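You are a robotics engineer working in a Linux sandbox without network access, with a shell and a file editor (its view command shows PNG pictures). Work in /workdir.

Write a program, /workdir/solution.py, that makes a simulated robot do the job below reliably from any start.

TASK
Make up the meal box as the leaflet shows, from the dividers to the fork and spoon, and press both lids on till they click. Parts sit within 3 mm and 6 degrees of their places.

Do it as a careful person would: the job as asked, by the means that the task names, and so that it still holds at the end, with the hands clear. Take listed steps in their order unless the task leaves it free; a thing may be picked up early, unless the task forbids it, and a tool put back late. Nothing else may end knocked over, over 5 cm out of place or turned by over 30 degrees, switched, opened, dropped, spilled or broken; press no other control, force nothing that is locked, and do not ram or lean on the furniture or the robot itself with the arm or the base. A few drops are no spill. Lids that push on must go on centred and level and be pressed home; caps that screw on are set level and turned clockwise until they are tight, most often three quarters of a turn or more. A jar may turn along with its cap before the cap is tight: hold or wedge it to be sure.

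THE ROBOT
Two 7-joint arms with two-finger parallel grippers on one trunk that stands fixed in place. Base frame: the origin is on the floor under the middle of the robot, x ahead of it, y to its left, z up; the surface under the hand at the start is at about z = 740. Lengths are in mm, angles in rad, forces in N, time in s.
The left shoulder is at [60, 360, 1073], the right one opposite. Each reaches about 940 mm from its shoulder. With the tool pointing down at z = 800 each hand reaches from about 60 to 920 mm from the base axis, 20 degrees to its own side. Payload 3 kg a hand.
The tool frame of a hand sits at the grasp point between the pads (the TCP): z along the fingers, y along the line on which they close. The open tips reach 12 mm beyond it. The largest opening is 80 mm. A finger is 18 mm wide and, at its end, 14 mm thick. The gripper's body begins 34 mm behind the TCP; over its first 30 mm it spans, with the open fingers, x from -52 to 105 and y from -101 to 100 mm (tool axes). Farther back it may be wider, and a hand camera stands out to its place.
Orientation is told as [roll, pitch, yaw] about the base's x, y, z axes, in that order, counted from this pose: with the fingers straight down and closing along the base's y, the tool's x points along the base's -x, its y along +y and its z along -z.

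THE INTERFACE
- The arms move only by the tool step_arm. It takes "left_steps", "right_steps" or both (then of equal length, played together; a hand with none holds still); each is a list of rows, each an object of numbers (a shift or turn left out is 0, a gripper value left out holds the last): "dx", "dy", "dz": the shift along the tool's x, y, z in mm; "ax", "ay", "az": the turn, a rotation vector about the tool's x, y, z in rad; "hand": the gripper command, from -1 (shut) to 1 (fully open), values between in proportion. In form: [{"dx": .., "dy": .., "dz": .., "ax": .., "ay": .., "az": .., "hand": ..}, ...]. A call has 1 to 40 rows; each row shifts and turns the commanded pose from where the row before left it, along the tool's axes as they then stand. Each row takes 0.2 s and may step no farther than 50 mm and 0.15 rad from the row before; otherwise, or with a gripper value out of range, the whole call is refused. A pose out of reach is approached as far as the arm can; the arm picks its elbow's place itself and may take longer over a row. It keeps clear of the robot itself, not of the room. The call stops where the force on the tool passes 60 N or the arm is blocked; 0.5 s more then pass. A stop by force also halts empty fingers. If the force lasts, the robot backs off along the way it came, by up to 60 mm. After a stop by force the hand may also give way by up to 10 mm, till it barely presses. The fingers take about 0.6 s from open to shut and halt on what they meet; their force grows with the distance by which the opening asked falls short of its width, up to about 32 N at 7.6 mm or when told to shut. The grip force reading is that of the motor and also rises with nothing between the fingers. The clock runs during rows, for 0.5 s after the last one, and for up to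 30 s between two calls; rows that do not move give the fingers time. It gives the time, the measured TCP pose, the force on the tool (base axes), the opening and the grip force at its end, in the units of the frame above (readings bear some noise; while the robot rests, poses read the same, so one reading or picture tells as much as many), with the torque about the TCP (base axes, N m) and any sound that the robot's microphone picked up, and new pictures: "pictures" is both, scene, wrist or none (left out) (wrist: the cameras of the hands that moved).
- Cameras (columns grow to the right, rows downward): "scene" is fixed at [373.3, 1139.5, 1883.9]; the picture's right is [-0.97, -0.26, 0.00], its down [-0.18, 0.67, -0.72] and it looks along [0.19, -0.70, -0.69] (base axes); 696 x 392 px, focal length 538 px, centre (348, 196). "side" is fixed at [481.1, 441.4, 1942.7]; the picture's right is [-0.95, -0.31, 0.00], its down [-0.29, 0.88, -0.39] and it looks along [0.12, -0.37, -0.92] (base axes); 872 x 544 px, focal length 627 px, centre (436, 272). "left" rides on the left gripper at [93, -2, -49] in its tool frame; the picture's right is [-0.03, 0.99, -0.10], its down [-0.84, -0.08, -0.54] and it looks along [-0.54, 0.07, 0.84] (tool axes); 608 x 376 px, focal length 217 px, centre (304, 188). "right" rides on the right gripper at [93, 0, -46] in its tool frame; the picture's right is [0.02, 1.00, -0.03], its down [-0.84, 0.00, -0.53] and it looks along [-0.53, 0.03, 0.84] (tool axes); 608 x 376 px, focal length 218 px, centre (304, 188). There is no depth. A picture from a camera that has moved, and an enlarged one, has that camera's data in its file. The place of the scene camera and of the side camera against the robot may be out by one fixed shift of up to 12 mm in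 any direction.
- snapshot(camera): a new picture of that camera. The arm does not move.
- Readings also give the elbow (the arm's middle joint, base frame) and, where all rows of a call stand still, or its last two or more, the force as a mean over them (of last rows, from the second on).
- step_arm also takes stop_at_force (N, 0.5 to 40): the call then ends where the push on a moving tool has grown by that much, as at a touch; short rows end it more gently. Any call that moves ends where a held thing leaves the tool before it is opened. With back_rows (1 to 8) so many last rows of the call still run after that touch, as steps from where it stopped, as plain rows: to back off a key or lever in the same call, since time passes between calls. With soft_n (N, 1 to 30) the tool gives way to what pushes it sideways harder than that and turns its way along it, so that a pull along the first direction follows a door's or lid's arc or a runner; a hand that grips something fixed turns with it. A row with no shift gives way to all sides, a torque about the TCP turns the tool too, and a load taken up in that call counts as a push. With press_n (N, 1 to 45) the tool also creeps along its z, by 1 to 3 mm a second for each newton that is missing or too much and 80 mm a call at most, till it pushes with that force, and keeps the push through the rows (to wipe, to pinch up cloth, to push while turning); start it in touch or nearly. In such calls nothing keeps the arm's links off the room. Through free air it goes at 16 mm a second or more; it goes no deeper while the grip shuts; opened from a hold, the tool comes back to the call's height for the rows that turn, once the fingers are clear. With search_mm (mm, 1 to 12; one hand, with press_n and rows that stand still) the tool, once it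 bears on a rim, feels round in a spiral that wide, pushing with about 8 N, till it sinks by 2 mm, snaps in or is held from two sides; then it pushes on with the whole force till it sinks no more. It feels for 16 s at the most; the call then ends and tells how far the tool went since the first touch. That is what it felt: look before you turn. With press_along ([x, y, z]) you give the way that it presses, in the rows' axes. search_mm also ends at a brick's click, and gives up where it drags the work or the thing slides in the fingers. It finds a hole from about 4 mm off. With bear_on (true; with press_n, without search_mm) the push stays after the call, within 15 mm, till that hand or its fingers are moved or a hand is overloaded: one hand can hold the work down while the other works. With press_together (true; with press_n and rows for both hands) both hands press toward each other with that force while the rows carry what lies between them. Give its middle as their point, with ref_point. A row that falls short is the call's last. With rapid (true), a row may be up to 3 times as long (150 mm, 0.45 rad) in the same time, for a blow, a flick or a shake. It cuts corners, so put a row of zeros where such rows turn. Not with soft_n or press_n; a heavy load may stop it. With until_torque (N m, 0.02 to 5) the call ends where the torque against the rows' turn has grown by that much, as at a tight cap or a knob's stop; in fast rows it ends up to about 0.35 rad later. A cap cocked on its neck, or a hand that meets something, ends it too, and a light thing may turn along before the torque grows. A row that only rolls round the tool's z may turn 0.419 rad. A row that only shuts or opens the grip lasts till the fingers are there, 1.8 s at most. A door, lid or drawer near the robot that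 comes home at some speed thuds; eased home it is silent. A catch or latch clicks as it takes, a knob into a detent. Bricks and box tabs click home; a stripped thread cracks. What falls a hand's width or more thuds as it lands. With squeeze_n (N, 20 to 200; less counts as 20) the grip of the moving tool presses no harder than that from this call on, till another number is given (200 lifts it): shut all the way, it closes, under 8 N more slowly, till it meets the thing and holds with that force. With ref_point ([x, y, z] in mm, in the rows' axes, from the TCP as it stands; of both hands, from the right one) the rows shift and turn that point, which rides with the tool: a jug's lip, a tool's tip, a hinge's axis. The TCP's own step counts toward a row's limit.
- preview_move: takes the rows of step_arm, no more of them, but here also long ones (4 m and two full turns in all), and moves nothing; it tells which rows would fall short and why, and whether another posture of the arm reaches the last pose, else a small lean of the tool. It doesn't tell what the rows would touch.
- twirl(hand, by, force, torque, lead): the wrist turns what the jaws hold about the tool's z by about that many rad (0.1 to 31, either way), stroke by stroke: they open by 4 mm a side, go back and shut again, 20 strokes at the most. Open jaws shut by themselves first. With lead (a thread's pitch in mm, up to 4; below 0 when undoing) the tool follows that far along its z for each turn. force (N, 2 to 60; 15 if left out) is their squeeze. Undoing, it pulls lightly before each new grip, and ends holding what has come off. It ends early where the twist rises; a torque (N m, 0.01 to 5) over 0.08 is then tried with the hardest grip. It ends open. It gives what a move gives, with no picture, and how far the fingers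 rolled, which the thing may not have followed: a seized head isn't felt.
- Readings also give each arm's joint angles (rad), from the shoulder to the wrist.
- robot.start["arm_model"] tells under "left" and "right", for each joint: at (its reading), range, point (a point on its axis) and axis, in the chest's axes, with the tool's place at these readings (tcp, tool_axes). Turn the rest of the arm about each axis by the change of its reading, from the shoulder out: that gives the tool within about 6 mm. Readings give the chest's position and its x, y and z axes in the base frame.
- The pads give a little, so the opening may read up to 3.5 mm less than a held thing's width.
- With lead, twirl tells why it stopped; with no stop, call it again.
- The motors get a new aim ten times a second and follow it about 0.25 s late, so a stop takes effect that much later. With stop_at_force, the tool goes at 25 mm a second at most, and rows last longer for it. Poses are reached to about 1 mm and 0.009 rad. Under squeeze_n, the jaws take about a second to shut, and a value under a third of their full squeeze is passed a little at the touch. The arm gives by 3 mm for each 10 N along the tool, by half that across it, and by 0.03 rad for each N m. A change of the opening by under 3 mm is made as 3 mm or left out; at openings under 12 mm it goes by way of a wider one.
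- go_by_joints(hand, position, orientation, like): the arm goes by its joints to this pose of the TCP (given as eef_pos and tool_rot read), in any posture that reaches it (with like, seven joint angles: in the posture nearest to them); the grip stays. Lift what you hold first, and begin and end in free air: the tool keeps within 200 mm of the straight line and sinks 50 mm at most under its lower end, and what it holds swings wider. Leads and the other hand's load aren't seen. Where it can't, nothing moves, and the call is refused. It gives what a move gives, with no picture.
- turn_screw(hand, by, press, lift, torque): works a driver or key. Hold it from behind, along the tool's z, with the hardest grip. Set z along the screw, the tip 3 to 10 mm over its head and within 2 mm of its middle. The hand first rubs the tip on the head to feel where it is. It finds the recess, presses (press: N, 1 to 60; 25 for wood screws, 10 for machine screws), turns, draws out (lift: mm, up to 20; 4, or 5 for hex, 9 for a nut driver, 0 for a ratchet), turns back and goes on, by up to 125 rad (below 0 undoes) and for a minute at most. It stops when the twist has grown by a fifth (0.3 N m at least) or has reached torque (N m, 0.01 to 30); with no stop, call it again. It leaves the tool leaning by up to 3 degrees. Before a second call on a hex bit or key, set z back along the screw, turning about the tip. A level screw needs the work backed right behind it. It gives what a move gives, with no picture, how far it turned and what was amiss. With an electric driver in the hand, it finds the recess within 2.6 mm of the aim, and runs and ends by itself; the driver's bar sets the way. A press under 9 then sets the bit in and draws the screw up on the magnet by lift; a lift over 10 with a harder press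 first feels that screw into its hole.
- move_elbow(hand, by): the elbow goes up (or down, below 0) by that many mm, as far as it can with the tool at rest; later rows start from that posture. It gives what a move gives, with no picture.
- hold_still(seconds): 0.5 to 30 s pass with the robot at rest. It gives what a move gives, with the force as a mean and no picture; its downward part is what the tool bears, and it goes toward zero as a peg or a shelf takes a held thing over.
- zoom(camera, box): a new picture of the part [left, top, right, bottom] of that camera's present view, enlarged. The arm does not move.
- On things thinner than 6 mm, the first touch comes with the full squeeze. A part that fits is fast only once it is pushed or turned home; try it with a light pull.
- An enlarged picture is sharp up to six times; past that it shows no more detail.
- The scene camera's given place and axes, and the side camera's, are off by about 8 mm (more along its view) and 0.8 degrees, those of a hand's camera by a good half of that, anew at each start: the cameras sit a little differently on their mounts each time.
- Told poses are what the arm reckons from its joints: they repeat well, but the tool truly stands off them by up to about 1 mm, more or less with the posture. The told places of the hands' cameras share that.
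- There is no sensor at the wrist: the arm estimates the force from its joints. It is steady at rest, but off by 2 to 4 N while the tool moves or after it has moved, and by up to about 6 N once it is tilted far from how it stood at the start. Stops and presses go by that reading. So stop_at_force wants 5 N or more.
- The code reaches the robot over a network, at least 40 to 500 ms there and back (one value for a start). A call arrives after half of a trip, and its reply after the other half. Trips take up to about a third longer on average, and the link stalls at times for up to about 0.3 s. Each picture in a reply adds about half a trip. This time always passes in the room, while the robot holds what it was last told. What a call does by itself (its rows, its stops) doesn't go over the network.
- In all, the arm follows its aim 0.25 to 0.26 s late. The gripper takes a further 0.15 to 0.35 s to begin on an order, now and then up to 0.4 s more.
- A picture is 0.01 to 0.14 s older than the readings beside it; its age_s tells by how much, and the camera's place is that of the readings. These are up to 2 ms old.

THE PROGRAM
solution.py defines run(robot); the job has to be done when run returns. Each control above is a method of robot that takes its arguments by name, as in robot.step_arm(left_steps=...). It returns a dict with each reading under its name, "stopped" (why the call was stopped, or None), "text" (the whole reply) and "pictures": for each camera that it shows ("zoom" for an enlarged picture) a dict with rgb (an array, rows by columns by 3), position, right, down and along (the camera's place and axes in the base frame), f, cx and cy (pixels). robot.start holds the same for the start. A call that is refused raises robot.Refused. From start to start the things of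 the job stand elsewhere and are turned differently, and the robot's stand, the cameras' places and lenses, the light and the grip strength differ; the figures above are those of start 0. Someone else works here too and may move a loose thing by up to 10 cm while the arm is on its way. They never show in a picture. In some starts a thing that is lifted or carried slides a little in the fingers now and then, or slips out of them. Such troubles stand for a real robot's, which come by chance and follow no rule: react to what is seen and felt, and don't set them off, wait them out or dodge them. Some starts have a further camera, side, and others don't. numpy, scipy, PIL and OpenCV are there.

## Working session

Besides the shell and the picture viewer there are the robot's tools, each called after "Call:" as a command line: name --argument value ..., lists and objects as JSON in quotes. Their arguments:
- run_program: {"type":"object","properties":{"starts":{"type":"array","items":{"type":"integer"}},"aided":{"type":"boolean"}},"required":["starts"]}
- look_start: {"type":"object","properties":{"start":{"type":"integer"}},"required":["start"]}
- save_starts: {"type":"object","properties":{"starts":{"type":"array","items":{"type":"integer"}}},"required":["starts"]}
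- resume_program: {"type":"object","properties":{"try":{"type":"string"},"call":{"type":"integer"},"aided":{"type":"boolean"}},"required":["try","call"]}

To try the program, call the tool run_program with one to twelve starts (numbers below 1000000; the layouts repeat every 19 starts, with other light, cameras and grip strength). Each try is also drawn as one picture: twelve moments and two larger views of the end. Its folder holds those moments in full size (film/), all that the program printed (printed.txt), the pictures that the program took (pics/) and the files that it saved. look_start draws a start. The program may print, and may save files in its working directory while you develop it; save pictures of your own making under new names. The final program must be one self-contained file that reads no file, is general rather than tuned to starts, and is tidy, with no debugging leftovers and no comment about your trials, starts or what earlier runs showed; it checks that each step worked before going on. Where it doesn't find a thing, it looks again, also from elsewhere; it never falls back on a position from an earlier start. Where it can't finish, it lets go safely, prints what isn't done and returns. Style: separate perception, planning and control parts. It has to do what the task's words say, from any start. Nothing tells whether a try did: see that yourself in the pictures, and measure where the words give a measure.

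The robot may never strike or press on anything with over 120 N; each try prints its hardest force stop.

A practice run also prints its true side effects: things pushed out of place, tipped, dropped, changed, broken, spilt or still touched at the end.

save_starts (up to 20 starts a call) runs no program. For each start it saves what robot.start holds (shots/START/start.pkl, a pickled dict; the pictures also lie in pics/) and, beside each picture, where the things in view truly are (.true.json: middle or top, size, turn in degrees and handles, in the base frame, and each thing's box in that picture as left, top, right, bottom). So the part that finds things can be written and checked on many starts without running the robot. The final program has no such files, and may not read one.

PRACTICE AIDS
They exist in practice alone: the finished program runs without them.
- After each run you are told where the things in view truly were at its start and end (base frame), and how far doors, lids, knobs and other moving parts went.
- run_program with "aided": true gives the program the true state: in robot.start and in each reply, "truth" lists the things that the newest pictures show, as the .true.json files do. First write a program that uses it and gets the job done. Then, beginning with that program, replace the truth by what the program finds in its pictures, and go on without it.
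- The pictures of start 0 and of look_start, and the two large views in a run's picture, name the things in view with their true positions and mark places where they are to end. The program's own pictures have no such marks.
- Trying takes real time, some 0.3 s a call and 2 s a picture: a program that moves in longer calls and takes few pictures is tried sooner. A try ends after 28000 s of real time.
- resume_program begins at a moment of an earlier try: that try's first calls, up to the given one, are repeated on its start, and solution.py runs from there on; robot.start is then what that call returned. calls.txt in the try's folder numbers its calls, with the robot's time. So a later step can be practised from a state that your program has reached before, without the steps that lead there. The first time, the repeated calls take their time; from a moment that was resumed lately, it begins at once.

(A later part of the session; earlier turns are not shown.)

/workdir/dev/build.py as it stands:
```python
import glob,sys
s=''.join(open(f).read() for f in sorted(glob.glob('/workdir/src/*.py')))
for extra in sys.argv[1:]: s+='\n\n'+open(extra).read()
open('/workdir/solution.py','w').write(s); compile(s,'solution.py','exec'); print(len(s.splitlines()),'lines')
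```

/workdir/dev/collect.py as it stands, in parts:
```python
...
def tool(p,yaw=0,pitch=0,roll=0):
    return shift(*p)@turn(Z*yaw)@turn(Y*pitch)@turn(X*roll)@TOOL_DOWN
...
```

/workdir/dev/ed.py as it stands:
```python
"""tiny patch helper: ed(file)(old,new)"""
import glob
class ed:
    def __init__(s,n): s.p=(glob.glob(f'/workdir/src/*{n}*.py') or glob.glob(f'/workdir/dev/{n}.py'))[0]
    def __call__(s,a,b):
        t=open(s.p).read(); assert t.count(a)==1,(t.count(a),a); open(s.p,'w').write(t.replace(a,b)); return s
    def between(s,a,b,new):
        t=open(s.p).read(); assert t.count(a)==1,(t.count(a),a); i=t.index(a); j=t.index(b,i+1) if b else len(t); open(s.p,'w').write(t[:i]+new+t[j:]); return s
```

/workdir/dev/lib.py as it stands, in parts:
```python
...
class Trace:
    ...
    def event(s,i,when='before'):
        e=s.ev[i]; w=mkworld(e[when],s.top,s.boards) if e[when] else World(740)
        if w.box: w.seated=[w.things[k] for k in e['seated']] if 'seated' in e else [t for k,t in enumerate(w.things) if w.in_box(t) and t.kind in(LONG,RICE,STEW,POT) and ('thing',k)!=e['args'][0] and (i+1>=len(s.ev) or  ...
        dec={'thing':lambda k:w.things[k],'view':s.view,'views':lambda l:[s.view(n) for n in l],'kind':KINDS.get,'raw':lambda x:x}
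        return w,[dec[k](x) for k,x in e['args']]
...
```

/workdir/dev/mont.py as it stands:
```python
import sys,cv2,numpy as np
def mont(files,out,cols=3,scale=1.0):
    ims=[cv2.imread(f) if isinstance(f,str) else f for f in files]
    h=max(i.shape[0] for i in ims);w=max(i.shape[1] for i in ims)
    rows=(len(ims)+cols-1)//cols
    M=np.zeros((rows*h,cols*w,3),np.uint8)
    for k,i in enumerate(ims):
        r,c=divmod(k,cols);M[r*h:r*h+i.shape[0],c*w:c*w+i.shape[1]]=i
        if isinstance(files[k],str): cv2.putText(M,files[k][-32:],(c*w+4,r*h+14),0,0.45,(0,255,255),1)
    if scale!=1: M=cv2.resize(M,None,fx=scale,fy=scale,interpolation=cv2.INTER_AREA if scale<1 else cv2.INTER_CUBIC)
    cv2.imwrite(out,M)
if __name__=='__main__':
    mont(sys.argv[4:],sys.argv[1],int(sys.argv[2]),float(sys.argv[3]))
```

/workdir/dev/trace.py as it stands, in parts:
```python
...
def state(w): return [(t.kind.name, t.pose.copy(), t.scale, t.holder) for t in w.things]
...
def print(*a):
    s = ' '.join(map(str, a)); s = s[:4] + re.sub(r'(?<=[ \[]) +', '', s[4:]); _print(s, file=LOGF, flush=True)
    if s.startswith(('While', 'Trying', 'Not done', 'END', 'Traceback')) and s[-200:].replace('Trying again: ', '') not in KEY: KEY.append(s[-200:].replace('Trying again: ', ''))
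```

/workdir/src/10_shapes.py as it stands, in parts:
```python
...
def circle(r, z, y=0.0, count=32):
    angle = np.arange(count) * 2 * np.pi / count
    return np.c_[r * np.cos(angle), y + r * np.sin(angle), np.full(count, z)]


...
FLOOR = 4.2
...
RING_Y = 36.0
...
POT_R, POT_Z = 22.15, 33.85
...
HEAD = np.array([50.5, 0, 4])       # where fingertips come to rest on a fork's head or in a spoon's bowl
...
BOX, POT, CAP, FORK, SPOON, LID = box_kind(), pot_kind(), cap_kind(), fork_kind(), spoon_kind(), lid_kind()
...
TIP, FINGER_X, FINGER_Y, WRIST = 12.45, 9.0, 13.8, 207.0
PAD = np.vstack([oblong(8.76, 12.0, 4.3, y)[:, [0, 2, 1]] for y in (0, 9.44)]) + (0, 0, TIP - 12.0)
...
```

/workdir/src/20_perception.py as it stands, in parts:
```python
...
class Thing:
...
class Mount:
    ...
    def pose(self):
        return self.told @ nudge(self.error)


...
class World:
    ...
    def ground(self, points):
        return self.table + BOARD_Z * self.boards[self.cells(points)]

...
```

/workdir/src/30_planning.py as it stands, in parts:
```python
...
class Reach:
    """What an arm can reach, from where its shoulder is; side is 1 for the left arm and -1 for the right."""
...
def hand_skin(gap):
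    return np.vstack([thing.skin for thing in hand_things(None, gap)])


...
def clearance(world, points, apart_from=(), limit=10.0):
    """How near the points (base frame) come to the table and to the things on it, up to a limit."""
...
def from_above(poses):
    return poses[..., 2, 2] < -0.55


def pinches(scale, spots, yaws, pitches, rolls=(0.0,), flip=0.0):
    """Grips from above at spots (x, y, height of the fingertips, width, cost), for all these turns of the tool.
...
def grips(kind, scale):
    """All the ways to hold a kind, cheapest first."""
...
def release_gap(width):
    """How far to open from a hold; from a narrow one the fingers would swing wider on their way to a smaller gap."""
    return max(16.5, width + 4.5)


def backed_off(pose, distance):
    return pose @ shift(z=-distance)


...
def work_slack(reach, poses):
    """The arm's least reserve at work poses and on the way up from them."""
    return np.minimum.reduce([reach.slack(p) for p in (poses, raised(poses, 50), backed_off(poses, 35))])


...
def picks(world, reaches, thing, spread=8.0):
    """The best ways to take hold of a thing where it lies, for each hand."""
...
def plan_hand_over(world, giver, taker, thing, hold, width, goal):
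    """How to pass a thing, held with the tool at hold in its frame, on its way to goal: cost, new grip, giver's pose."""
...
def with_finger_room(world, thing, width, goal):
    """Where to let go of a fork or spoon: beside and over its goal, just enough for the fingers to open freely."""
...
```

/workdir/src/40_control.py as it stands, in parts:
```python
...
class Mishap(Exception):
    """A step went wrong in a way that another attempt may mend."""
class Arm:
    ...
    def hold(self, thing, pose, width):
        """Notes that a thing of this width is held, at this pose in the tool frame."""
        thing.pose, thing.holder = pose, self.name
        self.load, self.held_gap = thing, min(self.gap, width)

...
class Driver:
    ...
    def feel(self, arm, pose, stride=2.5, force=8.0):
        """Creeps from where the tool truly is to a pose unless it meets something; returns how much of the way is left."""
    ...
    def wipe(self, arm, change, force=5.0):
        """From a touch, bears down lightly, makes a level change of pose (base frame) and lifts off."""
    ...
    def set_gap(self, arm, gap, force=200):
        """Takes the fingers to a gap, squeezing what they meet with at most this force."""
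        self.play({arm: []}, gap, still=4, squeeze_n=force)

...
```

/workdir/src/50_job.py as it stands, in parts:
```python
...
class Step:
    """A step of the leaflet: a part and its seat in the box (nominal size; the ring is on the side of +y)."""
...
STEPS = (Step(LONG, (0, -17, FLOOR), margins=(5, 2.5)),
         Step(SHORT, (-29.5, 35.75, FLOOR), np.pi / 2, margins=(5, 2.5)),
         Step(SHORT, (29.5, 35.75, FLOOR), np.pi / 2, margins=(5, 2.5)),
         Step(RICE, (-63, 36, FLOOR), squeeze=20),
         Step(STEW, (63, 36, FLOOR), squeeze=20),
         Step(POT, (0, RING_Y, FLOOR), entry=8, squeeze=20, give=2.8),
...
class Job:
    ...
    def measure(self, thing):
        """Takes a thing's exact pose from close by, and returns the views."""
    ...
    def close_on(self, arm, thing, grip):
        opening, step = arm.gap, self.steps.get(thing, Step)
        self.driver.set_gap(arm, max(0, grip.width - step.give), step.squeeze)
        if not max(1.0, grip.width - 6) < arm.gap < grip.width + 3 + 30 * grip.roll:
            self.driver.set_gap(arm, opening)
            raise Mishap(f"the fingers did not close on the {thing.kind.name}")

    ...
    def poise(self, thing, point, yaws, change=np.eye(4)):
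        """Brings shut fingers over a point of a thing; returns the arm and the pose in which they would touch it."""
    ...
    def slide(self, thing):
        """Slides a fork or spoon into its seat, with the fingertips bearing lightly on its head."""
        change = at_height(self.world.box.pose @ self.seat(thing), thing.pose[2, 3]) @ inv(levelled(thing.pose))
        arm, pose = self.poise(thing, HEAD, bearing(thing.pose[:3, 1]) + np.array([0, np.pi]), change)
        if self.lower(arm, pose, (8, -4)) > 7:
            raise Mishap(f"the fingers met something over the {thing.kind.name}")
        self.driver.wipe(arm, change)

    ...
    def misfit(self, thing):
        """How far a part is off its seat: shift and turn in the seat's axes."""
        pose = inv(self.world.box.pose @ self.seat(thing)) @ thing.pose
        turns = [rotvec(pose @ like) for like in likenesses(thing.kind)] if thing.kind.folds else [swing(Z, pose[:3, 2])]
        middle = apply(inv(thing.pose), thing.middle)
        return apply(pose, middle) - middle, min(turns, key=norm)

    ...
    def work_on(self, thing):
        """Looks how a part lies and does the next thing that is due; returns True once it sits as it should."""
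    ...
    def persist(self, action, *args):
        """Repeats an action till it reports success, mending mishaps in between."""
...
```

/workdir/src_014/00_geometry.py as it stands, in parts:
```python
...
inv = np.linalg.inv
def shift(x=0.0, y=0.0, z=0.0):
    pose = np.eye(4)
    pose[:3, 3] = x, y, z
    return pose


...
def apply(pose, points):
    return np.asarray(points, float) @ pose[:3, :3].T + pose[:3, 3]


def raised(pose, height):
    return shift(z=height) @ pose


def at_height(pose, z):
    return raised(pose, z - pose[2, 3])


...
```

Call:
resume_program --try "018_start11" --call 213 --aided true

```text
start 11: the program ran to its end; ended at 541 s after 50 calls; force stops 0; side effects: the hand isn't clear of meal pot; picture: runs/021_start11/film.png
truly, at the start (base frame, mm): meal box middle [818.0, -140.0, 746.0], turned 3.0 degrees; long divider middle [883.0, 135.0, 752.0], turned -52.0 degrees; short divider middle [828.0, 67.0, 752.0], turned 70.0 degrees; short divider middle [773.0, 99.0, 752.0], turned 73.0 degrees; rice tub middle [702.0, 159.0, 761.0], turned 76.0 degrees; stew tub middle [601.0, 18.0, 753.0], turned -51.0 degrees; sauce pot middle [771.0, 241.0, 756.0], turned -30.0 degrees; takeaway fork middle [634.0, -488.0, 756.0], turned 88.0 degrees; takeaway spoon middle [547.0, -551.0, 749.0], turned 54.0 degrees; sauce pot lid middle [617.0, 247.0, 745.0], turned -34.0 degrees; meal box lid middle [794.0, -463.0, 769.0], turned -47.0 degrees; divider board middle [754.0, 151.0, 740.0], turned -107.0 degrees; meal lid board middle [704.0, -488.0, 741.0], turned -92.0 degrees
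truly, at the end (base frame, mm): meal box middle [639.0, -139.0, 746.0], turned -8.0 degrees; long divider middle [638.0, -155.0, 747.0], turned -8.0 degrees; short divider middle [616.0, -102.0, 747.0], turned -97.0 degrees; short divider middle [673.0, -108.0, 747.0], turned -97.0 degrees; rice tub middle [583.0, -97.0, 756.0], turned -8.0 degrees; stew tub middle [704.0, -113.0, 756.0], turned -7.0 degrees; sauce pot middle [771.0, 241.0, 756.0], turned -33.0 degrees; takeaway fork middle [634.0, -488.0, 756.0], turned 88.0 degrees; takeaway spoon middle [547.0, -551.0, 749.0], turned 54.0 degrees; sauce pot lid middle [617.0, 247.0, 744.0], turned -34.0 degrees; meal box lid middle [794.0, -463.0, 769.0], turned -47.0 degrees; divider board middle [754.0, 151.0, 740.0], turned -107.0 degrees; goods board middle [945.0, 285.0, 496.0], turned -97.0 degrees; meal lid board middle [704.0, -488.0, 741.0], turned -92.0 degrees
41.7 g40.7 f0.0   up g41.0 f0.2   [772.0, 240.0, 770.0] shake g41.0 f0.2   [771.0, 241.0, 770.0]
41.3 g42.9 f0.1   up g42.9 f0.1   [772.0, 241.0, 756.0] shake g42.9 f0.0   [771.0, 241.0, 756.0]
40.9 g39.9 f0.1   up g40.3 f0.6   [772.0, 241.0, 774.0] shake g40.3 f0.0   [771.0, 240.0, 773.0]
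40.5 g40.3 f0.1   up g40.3 f0.2   [771.0, 240.0, 773.0] shake g40.3 f0.5   [771.0, 241.0, 772.0]
40.1 g40.3 f0.1   up g40.3 f0.4   [771.0, 240.0, 772.0] shake g40.3 f0.4   [770.0, 241.0, 772.0]
39.7 g39.5 f0.2   up g39.5 f0.6   [770.0, 241.0, 777.0] shake g39.5 f0.5   [770.0, 240.0, 777.0]
39.3 g39.5 f0.3   up g39.5 f0.3   [771.0, 240.0, 778.0] shake g39.5 f0.4   [771.0, 240.0, 777.0]
```

```bash
cd /workdir/dev && cat > resume.py <<'E'
"""resume.py RUN EVENT: writes dev/state.py, which restores the world as it was before that event (build with trace.py state.py)"""
from lib import *
import base64,zlib
t=Trace(sys.argv[1].replace('_','_start')); e=t.ev[int(sys.argv[2])]
blob=base64.b64encode(zlib.compress(pickle.dumps(([(a,b.tolist(),float(c),d) for a,b,c,d in e['before']],e['seated'],{h:m.tolist() for h,m in e['mounts'].items()},t.top.tolist(),t.boards.tolist()))))
open('state.py','w').write(f'''import base64, zlib
def survey(j):
    things, seated, mounts, top, boards = pickle.loads(zlib.decompress(base64.b64decode({blob})))
    K = {{k.name: k for k in globals().values() if isinstance(k, Kind)}}; w = j.world
    w.things = [Thing(K[a], np.array(b), c, d) for a, b, c, d in things]; w.box = w.things[0]; w.table = w.box.pose[2, 3]; w.scale = w.box.scale
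    w.top, w.boards = np.uint8(top), np.uint8(boards); w.seated = [w.things[k] for k in seated]
    j.steps = dict(zip(w.things[-10:], STEPS))
    for h, a in j.arms.items(): a.mount.error = np.array(mounts[h])
    for t in w.things:
        if t.holder: j.arms[t.holder].hold(t, t.pose, 99)
    return True
def make_up(j):
    survey(j)
    if 'experiment' in globals(): return experiment(j)
    for thing in j.steps:
        if thing not in j.world.seated:
            if thing.kind is LID: j.persist(j.check_cutlery)
            j.persist(j.work_on, thing); j.world.seated.append(thing)
Job.make_up = make_up
_run2 = run
def run(robot):
    robot.start['pictures'] = {{h: robot.snapshot(camera=h)['pictures'][h] for h in ('left', 'right')}}
    _run2(robot)
''')
E
python3 - <<'E'
from ed import ed
e=ed('shapes')
e('''HEAD = np.array([50.5, 0, 4])       # where fingertips come to rest on a fork's head or in a spoon's bowl
''','')
e('''RING_Y = 36.0
''','''RING_Y, RING_Z = 36.0, 9.3
''')
e('''[circle(24.7, 9.3, RING_Y)]''','''[circle(24.7, RING_Z, RING_Y)]''')
e('''[circle(21.25, 9.3, RING_Y)]''','''[circle(21.25, RING_Z, RING_Y)]''')
e("POT_R, POT_Z = 22.15, 33.85","POT_R, POT_Z, POT_TAPER = 22.15, 33.85, 0.079")
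e("TIP, FINGER_X, FINGER_Y, WRIST = 12.45, 9.0, 13.8, 207.0","TIP, PAD_TOP, FINGER_Y, WRIST = 12.45, -5.0, 13.8, 207.0")
e("np.maximum(PAD[:, 2], -5.0)","np.maximum(PAD[:, 2], PAD_TOP)")
e=ed('planning')
e('''    width: float
    cost: float

    @property
    def roll''','''    width: float
    cost: float
    gap: float = 0.0            # how far the fingers stay apart, if they are not to squeeze

    @property
    def roll''')
e('''def both_ways''','''def cradles(scale, yaws):
    """Holds that spare the thin pot: the fingers stop just short of its narrow foot, and it wedges as they rise."""
    found = pinches(scale, [(0, 0, 1.5, 2 * POT_R, 0)], yaws, both_ways(0.12))
    return [replace(grip, gap=grip.width + 0.2 - 2 * POT_TAPER * (scale * POT_Z - grip.tool[2, 3] + PAD_TOP))
            for grip in found]


def both_ways''')
e('''        found = pinches(scale, [(0, 0, 16, 2 * POT_R, 0), (0, 0, 22, 2 * POT_R, 2)], round_about, both_ways(0.12, 0.25))
''','''        found = pinches(scale, [(0, 0, 16, 2 * POT_R, 20), (0, 0, 22, 2 * POT_R, 22)], round_about, both_ways(0.12, 0.25))
        found += cradles(scale, round_about)
''')
e('''def clearance(world, points, apart_from=(), limit=10.0):
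    """How near the points (base frame) come to the table and to the things on it, up to a limit."""
    least = min(limit, (points[:, 2] - world.ground(points)).min())''','''def clearance(world, points, apart_from=(), limit=10.0, ground_weight=1.0):
    """How near the points (base frame) come to the table and to the things on it, up to a limit."""
    least = min(limit, ground_weight * (points[:, 2] - world.ground(points)).min())''')
e('''                room = min(clearance(world, apply(backed_off(pose, back), hand_skin(opening)), [thing]) for back in (0, 15))
''','''                room = min(clearance(world, apply(raised(backed_off(pose, back), 0.5), hand_skin(opening)), [thing],
                                     ground_weight=3) for back in (0, 15))
''')
e('''def with_finger_room(world, thing, width, goal):
    """Where to let go of a fork or spoon: beside and over its goal, just enough for the fingers to open freely."""
    skin = apply(inv(thing.pose), hand_skin(round(release_gap(width) + 2)))
''','''def with_finger_room(world, thing, width, goal):
    """Where to let go of a held part: beside and over its goal, just enough for the fingers to open freely."""
    skin = apply(inv(thing.pose), hand_skin(round(release_gap(width) + 2)))
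    if thing.kind is POT:
        return raised(goal, max(0, thing.scale * (RING_Z - FLOOR) + 1.5 - skin[:, 2].min()))
    if thing.kind not in (FORK, SPOON):
        return goal
''')
e=ed('job')
e('''    give: float = np.inf        # how far the fingers may close in on it
''','')
e(", give=2.8","")
e('''    margins: tuple''','''    foothold: tuple = None      # where fingertips can bear on it to slide it
    margins: tuple''')
e("entry=22, margins","entry=22, foothold=(-72, 0, 4.5), margins")
e("FLOOR), margins=(1.7","FLOOR), foothold=(50.5, 0, 4), margins=(1.7")
e("self.poise(thing, HEAD, bearing","self.poise(thing, self.steps[thing].foothold, bearing")
e('''            if thing.kind in (FORK, SPOON):
                goal = with_finger_room(world, thing, arm.gap, goal)
            seated = goal @ inv(thing.pose)''','''            seated = with_finger_room(world, thing, arm.gap, goal) @ inv(thing.pose)''')
e.between("    def close_on","    def let_go",'''    def close_on(self, arm, thing, grip):
        opening = arm.gap
        widest = grip.gap + 0.45 if grip.gap else grip.width + 3 + 30 * grip.roll
        for _ in range(4 if grip.gap else 1):
            self.driver.set_gap(arm, grip.gap, Step.squeeze if grip.gap else self.steps.get(thing, Step).squeeze)
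            if max(1.0, grip.width - 9) < arm.gap < widest:
                return
            self.driver.set_gap(arm, opening)
        raise Mishap(f"the fingers did not close on the {thing.kind.name}")

''')
E
cat > diag.py <<'E'
def experiment(j):
    fork = next(t for t in j.steps if t.kind is FORK); base = j.steps[fork]
    j.measure(fork)
    for k in range(16):
        j.steps[fork] = base if k % 2 == 0 else replace(base, place=(3 * np.sin(k), -43, FLOOR), yaw=0.05 * np.cos(k))
        j.slide(fork); j.measure(fork); s, r = j.misfit(fork); print('END', k, s[:2], round(r[2] * 57.3, 1))
E
python3 resume.py 018_10 65 && cd .. && python3 dev/build.py dev/trace.py dev/state.py dev/diag.py
```

```text
2259 lines
```

Call:
resume_program --try "018_start10" --call 290

```text
start 10: the program ran to its end; ended at 687 s after 32 calls; force stops 0; side effects: none; picture: runs/022_start10/film.png
truly, at the start (base frame, mm): meal box middle [782.0, 130.0, 761.0], turned 32.0 degrees; long divider middle [762.0, 485.0, 768.0], turned -154.0 degrees; short divider middle [737.0, 391.0, 768.0], turned 105.0 degrees; short divider middle [704.0, 372.0, 768.0], turned 110.0 degrees; rice tub middle [520.0, 292.0, 778.0], turned -140.0 degrees; stew tub middle [568.0, 381.0, 778.0], turned 90.0 degrees; sauce pot middle [652.0, 507.0, 773.0], turned 64.0 degrees; takeaway fork middle [748.0, -162.0, 766.0], turned -97.0 degrees; takeaway spoon middle [642.0, -155.0, 759.0], turned -113.0 degrees; sauce pot lid middle [550.0, 502.0, 762.0], turned -106.0 degrees; meal box lid middle [916.0, -147.0, 784.0], turned 175.0 degrees; divider board middle [639.0, 411.0, 754.0], turned -74.0 degrees; meal lid board middle [800.0, -157.0, 754.0], turned -82.0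 degrees
truly, at the end (base frame, mm): meal box middle [704.0, 79.0, 761.0], turned 12.0 degrees; long divider middle [707.0, 62.0, 763.0], turned -168.0 degrees; short divider middle [725.0, 122.0, 763.0], turned 102.0 degrees; short divider middle [666.0, 109.0, 763.0], turned 102.0 degrees; rice tub middle [631.0, 102.0, 773.0], turned -168.0 degrees; stew tub middle [761.0, 129.0, 773.0], turned 12.0 degrees; sauce pot middle [695.0, 116.0, 768.0], turned 66.0 degrees; takeaway fork middle [715.0, 35.0, 756.0], turned 13.0 degrees; takeaway spoon middle [642.0, -155.0, 759.0], turned -113.0 degrees; sauce pot lid middle [695.0, 116.0, 786.0], turned -108.0 degrees; meal box lid middle [916.0, -147.0, 784.0], turned 175.0 degrees; meal lid board middle [800.0, -157.0, 754.0], turned -82.0 degrees
END 0 [0.9 1.6] -0.1
s[:2], round(r[2] * 57.3, 1))
 ~~~~~~~~~^^^^^^
 File "solution.py", line 1809, in measure
 raise Mishap(f"the {subject.kind.name} is not where it was")
<run_path>.Mishap: the fork is not where it was

END  clicks 0 slides [2]
END t 686.2 calls 30 views 6 cpu 2
```

```bash
cd /workdir/dev && python3 - <<'E'
from ed import ed
e=ed('job')
e('''        self.driver.wipe(arm, change)
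''','''        self.driver.wipe(arm, change)
        thing.pose = change @ thing.pose
''')
E
cd .. && python3 dev/build.py dev/trace.py dev/state.py dev/diag.py
```

```text
2260 lines
```

Call:
resume_program --try "018_start10" --call 290

```text
start 10: the program ran to its end; ended at 1051 s after 202 calls; force stops 0; side effects: none; picture: runs/023_start10/film.png
truly, at the start (base frame, mm): meal box middle [782.0, 130.0, 761.0], turned 32.0 degrees; long divider middle [762.0, 485.0, 768.0], turned -154.0 degrees; short divider middle [737.0, 391.0, 768.0], turned 105.0 degrees; short divider middle [704.0, 372.0, 768.0], turned 110.0 degrees; rice tub middle [520.0, 292.0, 778.0], turned -140.0 degrees; stew tub middle [568.0, 381.0, 778.0], turned 90.0 degrees; sauce pot middle [652.0, 507.0, 773.0], turned 64.0 degrees; takeaway fork middle [748.0, -162.0, 766.0], turned -97.0 degrees; takeaway spoon middle [642.0, -155.0, 759.0], turned -113.0 degrees; sauce pot lid middle [550.0, 502.0, 762.0], turned -106.0 degrees; meal box lid middle [916.0, -147.0, 784.0], turned 175.0 degrees; divider board middle [639.0, 411.0, 754.0], turned -74.0 degrees; meal lid board middle [800.0, -157.0, 754.0], turned -82.0 degrees
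truly, at the end (base frame, mm): meal box middle [704.0, 79.0, 761.0], turned 12.0 degrees; long divider middle [708.0, 62.0, 763.0], turned -168.0 degrees; short divider middle [726.0, 122.0, 763.0], turned 102.0 degrees; short divider middle [666.0, 109.0, 763.0], turned 102.0 degrees; rice tub middle [632.0, 102.0, 773.0], turned -168.0 degrees; stew tub middle [761.0, 129.0, 773.0], turned 12.0 degrees; sauce pot middle [695.0, 115.0, 768.0], turned 66.0 degrees; takeaway fork middle [716.0, 34.0, 756.0], turned 10.0 degrees; takeaway spoon middle [642.0, -155.0, 759.0], turned -113.0 degrees; sauce pot lid middle [695.0, 115.0, 786.0], turned -108.0 degrees; meal box lid middle [916.0, -147.0, 784.0], turned 175.0 degrees; divider board middle [639.0, 411.0, 754.0], turned -74.0 degrees
END 0 [0.7 -0.2] -0.0
END 1 [-0.8 -1. ] -0.5
END 2 [0.3 0.1] 0.1
END 3 [-0.4 -0.2] 0.1
END 4 [0.1 2.4] -0.1
END 5 [-0.2 0.1] -0.3
END 6 [0.1 2.7] 0.5
END 7 [0.2 -1.2] -0.3
END 8 [0.5 0.9] 0.2
END 9 [-1.4 0. ] -0.0
END 10 [0.1 0.6] 0.1
END 11 [-1. -1.3] -0.3
END 12 [-0.1 1.6] 0.1
END 13 [0.6 -1.2] 0.0
END 14 [0.1 1.6] 0.6
END 15 [-0.6 -1. ] -0.1
END  clicks 0 slides [16]
END t 1050.7 calls 200 views 34 cpu 9
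```

```bash
cd /workdir/dev && python3 - <<'E'
from ed import ed
e=ed('job')
e('''    foothold: tuple = None      # where fingertips can bear on it to slide it
''','')
e(" foothold=(-72, 0, 4.5),","")
e(" foothold=(50.5, 0, 4),","")
e('''        arm, pose = self.poise(thing, self.steps[thing].foothold, bearing''','''        handle_end = thing.kind.body.low[0] + 10, 0, 4.5
        arm, pose = self.poise(thing, handle_end, bearing''')
e("bearing lightly on its head","bearing lightly on the flat end of its handle")
e=ed('control')
e('''        for _ in range(2):
            self.feel(arm, at_height(goal, arm.tool[2, 3]), 1.5, 15)
''','''        self.feel(arm, at_height(goal, arm.tool[2, 3]), 1.5, 15)
''')
E
cat > diag.py <<'E'
def experiment(j):
    for kind, y in ((FORK, -43), (SPOON, -62)):
        t = next(t for t in j.steps if t.kind is kind); base = j.steps[t]; out = []
        if kind is SPOON: j.work_on(t)
        j.measure(t)
        for k in range(11):
            j.steps[t] = base if k % 2 == 0 else replace(base, place=(3 * np.sin(k), y, FLOOR), yaw=0.05 * np.cos(k))
            j.slide(t); j.measure(t); s, r = j.misfit(t); out.append(f"{s[0]:.1f} {s[1]:.1f} {r[2]*57.3:.1f};")
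        print('END', *out)
E
cd .. && python3 dev/build.py dev/trace.py dev/state.py dev/diag.py
```

```text
2262 lines
```

Call:
resume_program --try "018_start10" --call 290

```text
start 10: the program ran to its end; ended at 1265 s after 283 calls; force stops 0; side effects: none; picture: runs/024_start10/film.png
truly, at the start (base frame, mm): meal box middle [782.0, 130.0, 761.0], turned 32.0 degrees; long divider middle [762.0, 485.0, 768.0], turned -154.0 degrees; short divider middle [737.0, 391.0, 768.0], turned 105.0 degrees; short divider middle [704.0, 372.0, 768.0], turned 110.0 degrees; rice tub middle [520.0, 292.0, 778.0], turned -140.0 degrees; stew tub middle [568.0, 381.0, 778.0], turned 90.0 degrees; sauce pot middle [652.0, 507.0, 773.0], turned 64.0 degrees; takeaway fork middle [748.0, -162.0, 766.0], turned -97.0 degrees; takeaway spoon middle [642.0, -155.0, 759.0], turned -113.0 degrees; sauce pot lid middle [550.0, 502.0, 762.0], turned -106.0 degrees; meal box lid middle [916.0, -147.0, 784.0], turned 175.0 degrees; divider board middle [639.0, 411.0, 754.0], turned -74.0 degrees; meal lid board middle [800.0, -157.0, 754.0], turned -82.0 degrees
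truly, at the end (base frame, mm): meal box middle [704.0, 79.0, 761.0], turned 12.0 degrees; long divider middle [708.0, 62.0, 763.0], turned -168.0 degrees; short divider middle [726.0, 123.0, 763.0], turned 102.0 degrees; short divider middle [666.0, 109.0, 763.0], turned 102.0 degrees; rice tub middle [632.0, 102.0, 773.0], turned -168.0 degrees; stew tub middle [761.0, 129.0, 773.0], turned 12.0 degrees; sauce pot middle [695.0, 116.0, 768.0], turned 66.0 degrees; takeaway fork middle [713.0, 42.0, 756.0], turned 12.0 degrees; takeaway spoon middle [718.0, 9.0, 756.0], turned 12.0 degrees; sauce pot lid middle [695.0, 116.0, 786.0], turned -108.0 degrees; meal box lid middle [916.0, -147.0, 784.0], turned 175.0 degrees; divider board middle [639.0, 411.0, 754.0], turned -74.0 degrees
END -0.3 -0.1 -0.2; 0.6 0.2 -0.6; -0.1 0.1 0.0; 0.6 -0.1 -0.2; -0.4 -0.9 -0.8; -0.4 -0.9 -0.7; 0.4 -0.4 0.1; 0.1 0.1 -0.3; 0.1 -0.1 0.2; -0.3 0.7 0.2; 0.3 -0.8 -0.4;
END -0.7 0.0 -0.4; 0.4 -0.5 -0.5; 0.8 0.7 0.3; 0.2 1.6 0.8; 0.4 -0.4 -0.2; 1.0 -0.2 -0.2; 0.4 1.2 0.3; -0.6 -1.0 -0.2; -0.3 0.8 -0.1; -0.9 -0.3 0.4; -0.9 0.6 -0.1;
END  clicks 0 slides [11, 11]
END t 1264.9 calls 281 views 55 cpu 16
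```

```bash
cd /workdir/dev && grep -n "spoon" ../runs/018_start17/trace.txt | head -4 | cut -c1-150; cat > t_x.py <<'E'
from lib import *
import lib
t=Trace('018_start17'); i=[k for k,e in enumerate(t.ev) if e['name']=='measure' and e['before'][e['args'][0][1]][0]=='spoon'][0]
w,a=t.event(i,'after'); sp=a[0]; print(i,sp.pose)
R={'left':Reach(np.array([60,360,1073.]),1),'right':Reach(np.array([60,-360,1073.]),-1)}
goal=w.box.pose@shift(0,-68*w.scale,4)
P=sorted(picks(w,R,sp),key=lambda p:p.cost); print(len(P))
for p in P[:6]:
    g,k=(R[p.hand],R['left' if p.hand=='right' else 'right']); r=plan_hand_over(w,g,k,sp,p.grip.settled,p.grip.width,goal)
    print(p.hand,round(p.cost,1),p.grip.tool[:3,3],p.grip.tool[:3,2],r[0],r[1] and r[1].tool[:3,3])
G=[g for g in grips(SPOON,sp.scale) if from_above(sp.pose@g.tool)]
for h in R: print(h,np.sort([work_slack(R[h],sp.pose@g.tool) for g in G])[-5:])
E
python3 t_x.py
```

```text
16:  E13 identify -> spoon[852.4 -186. 746.8] | 
23:  E16 missing box[753.6 -52.1 756.7] -> d[-0. 0. 0. 0. -0. 0.] | box:96/245 spoon:0/0
205:  E73 measure spoon[852.1 -186. 747. ] -> True d[0.2 0.1 -0.2 1.4 -0.4 0.1] | spoon:70/219,89/229
206:#347 take spoon[852.1 -186. 747. ]
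73 [[  -0.89    0.45   -0.    852.14]
 [   0.45    0.89   -0.02 -185.88]
 [  -0.01   -0.02   -1.    752.76]
 [   0.      0.      0.      1.  ]]
0
left [-122.85 -105.8  -105.8   -87.32  -87.32]
right [14.69 26.77 26.77 41.16 41.16]
```

```bash
cd /workdir && ls && wc -l src/*.py && ls runs | tail -30
```

```text
dev
pics
runs
shots
solution.py
src
src_013
src_014
start0
trace.txt
view
    99 src/00_geometry.py
   240 src/10_shapes.py
   609 src/20_perception.py
   484 src/30_planning.py
   200 src/40_control.py
   494 src/50_job.py
  2126 total
014_start13
014_start14
014_start15
014_start16
014_start17
014_start18
014_start5
014_start8
014_start9
015_start9
016_start9
017_start5
018_start10
018_start11
018_start12
018_start13
018_start15
018_start16
018_start17
018_start18
018_start4
018_start5
018_start7
018_start8
019_start11
020_start11
021_start11
022_start10
023_start10
024_start10
```

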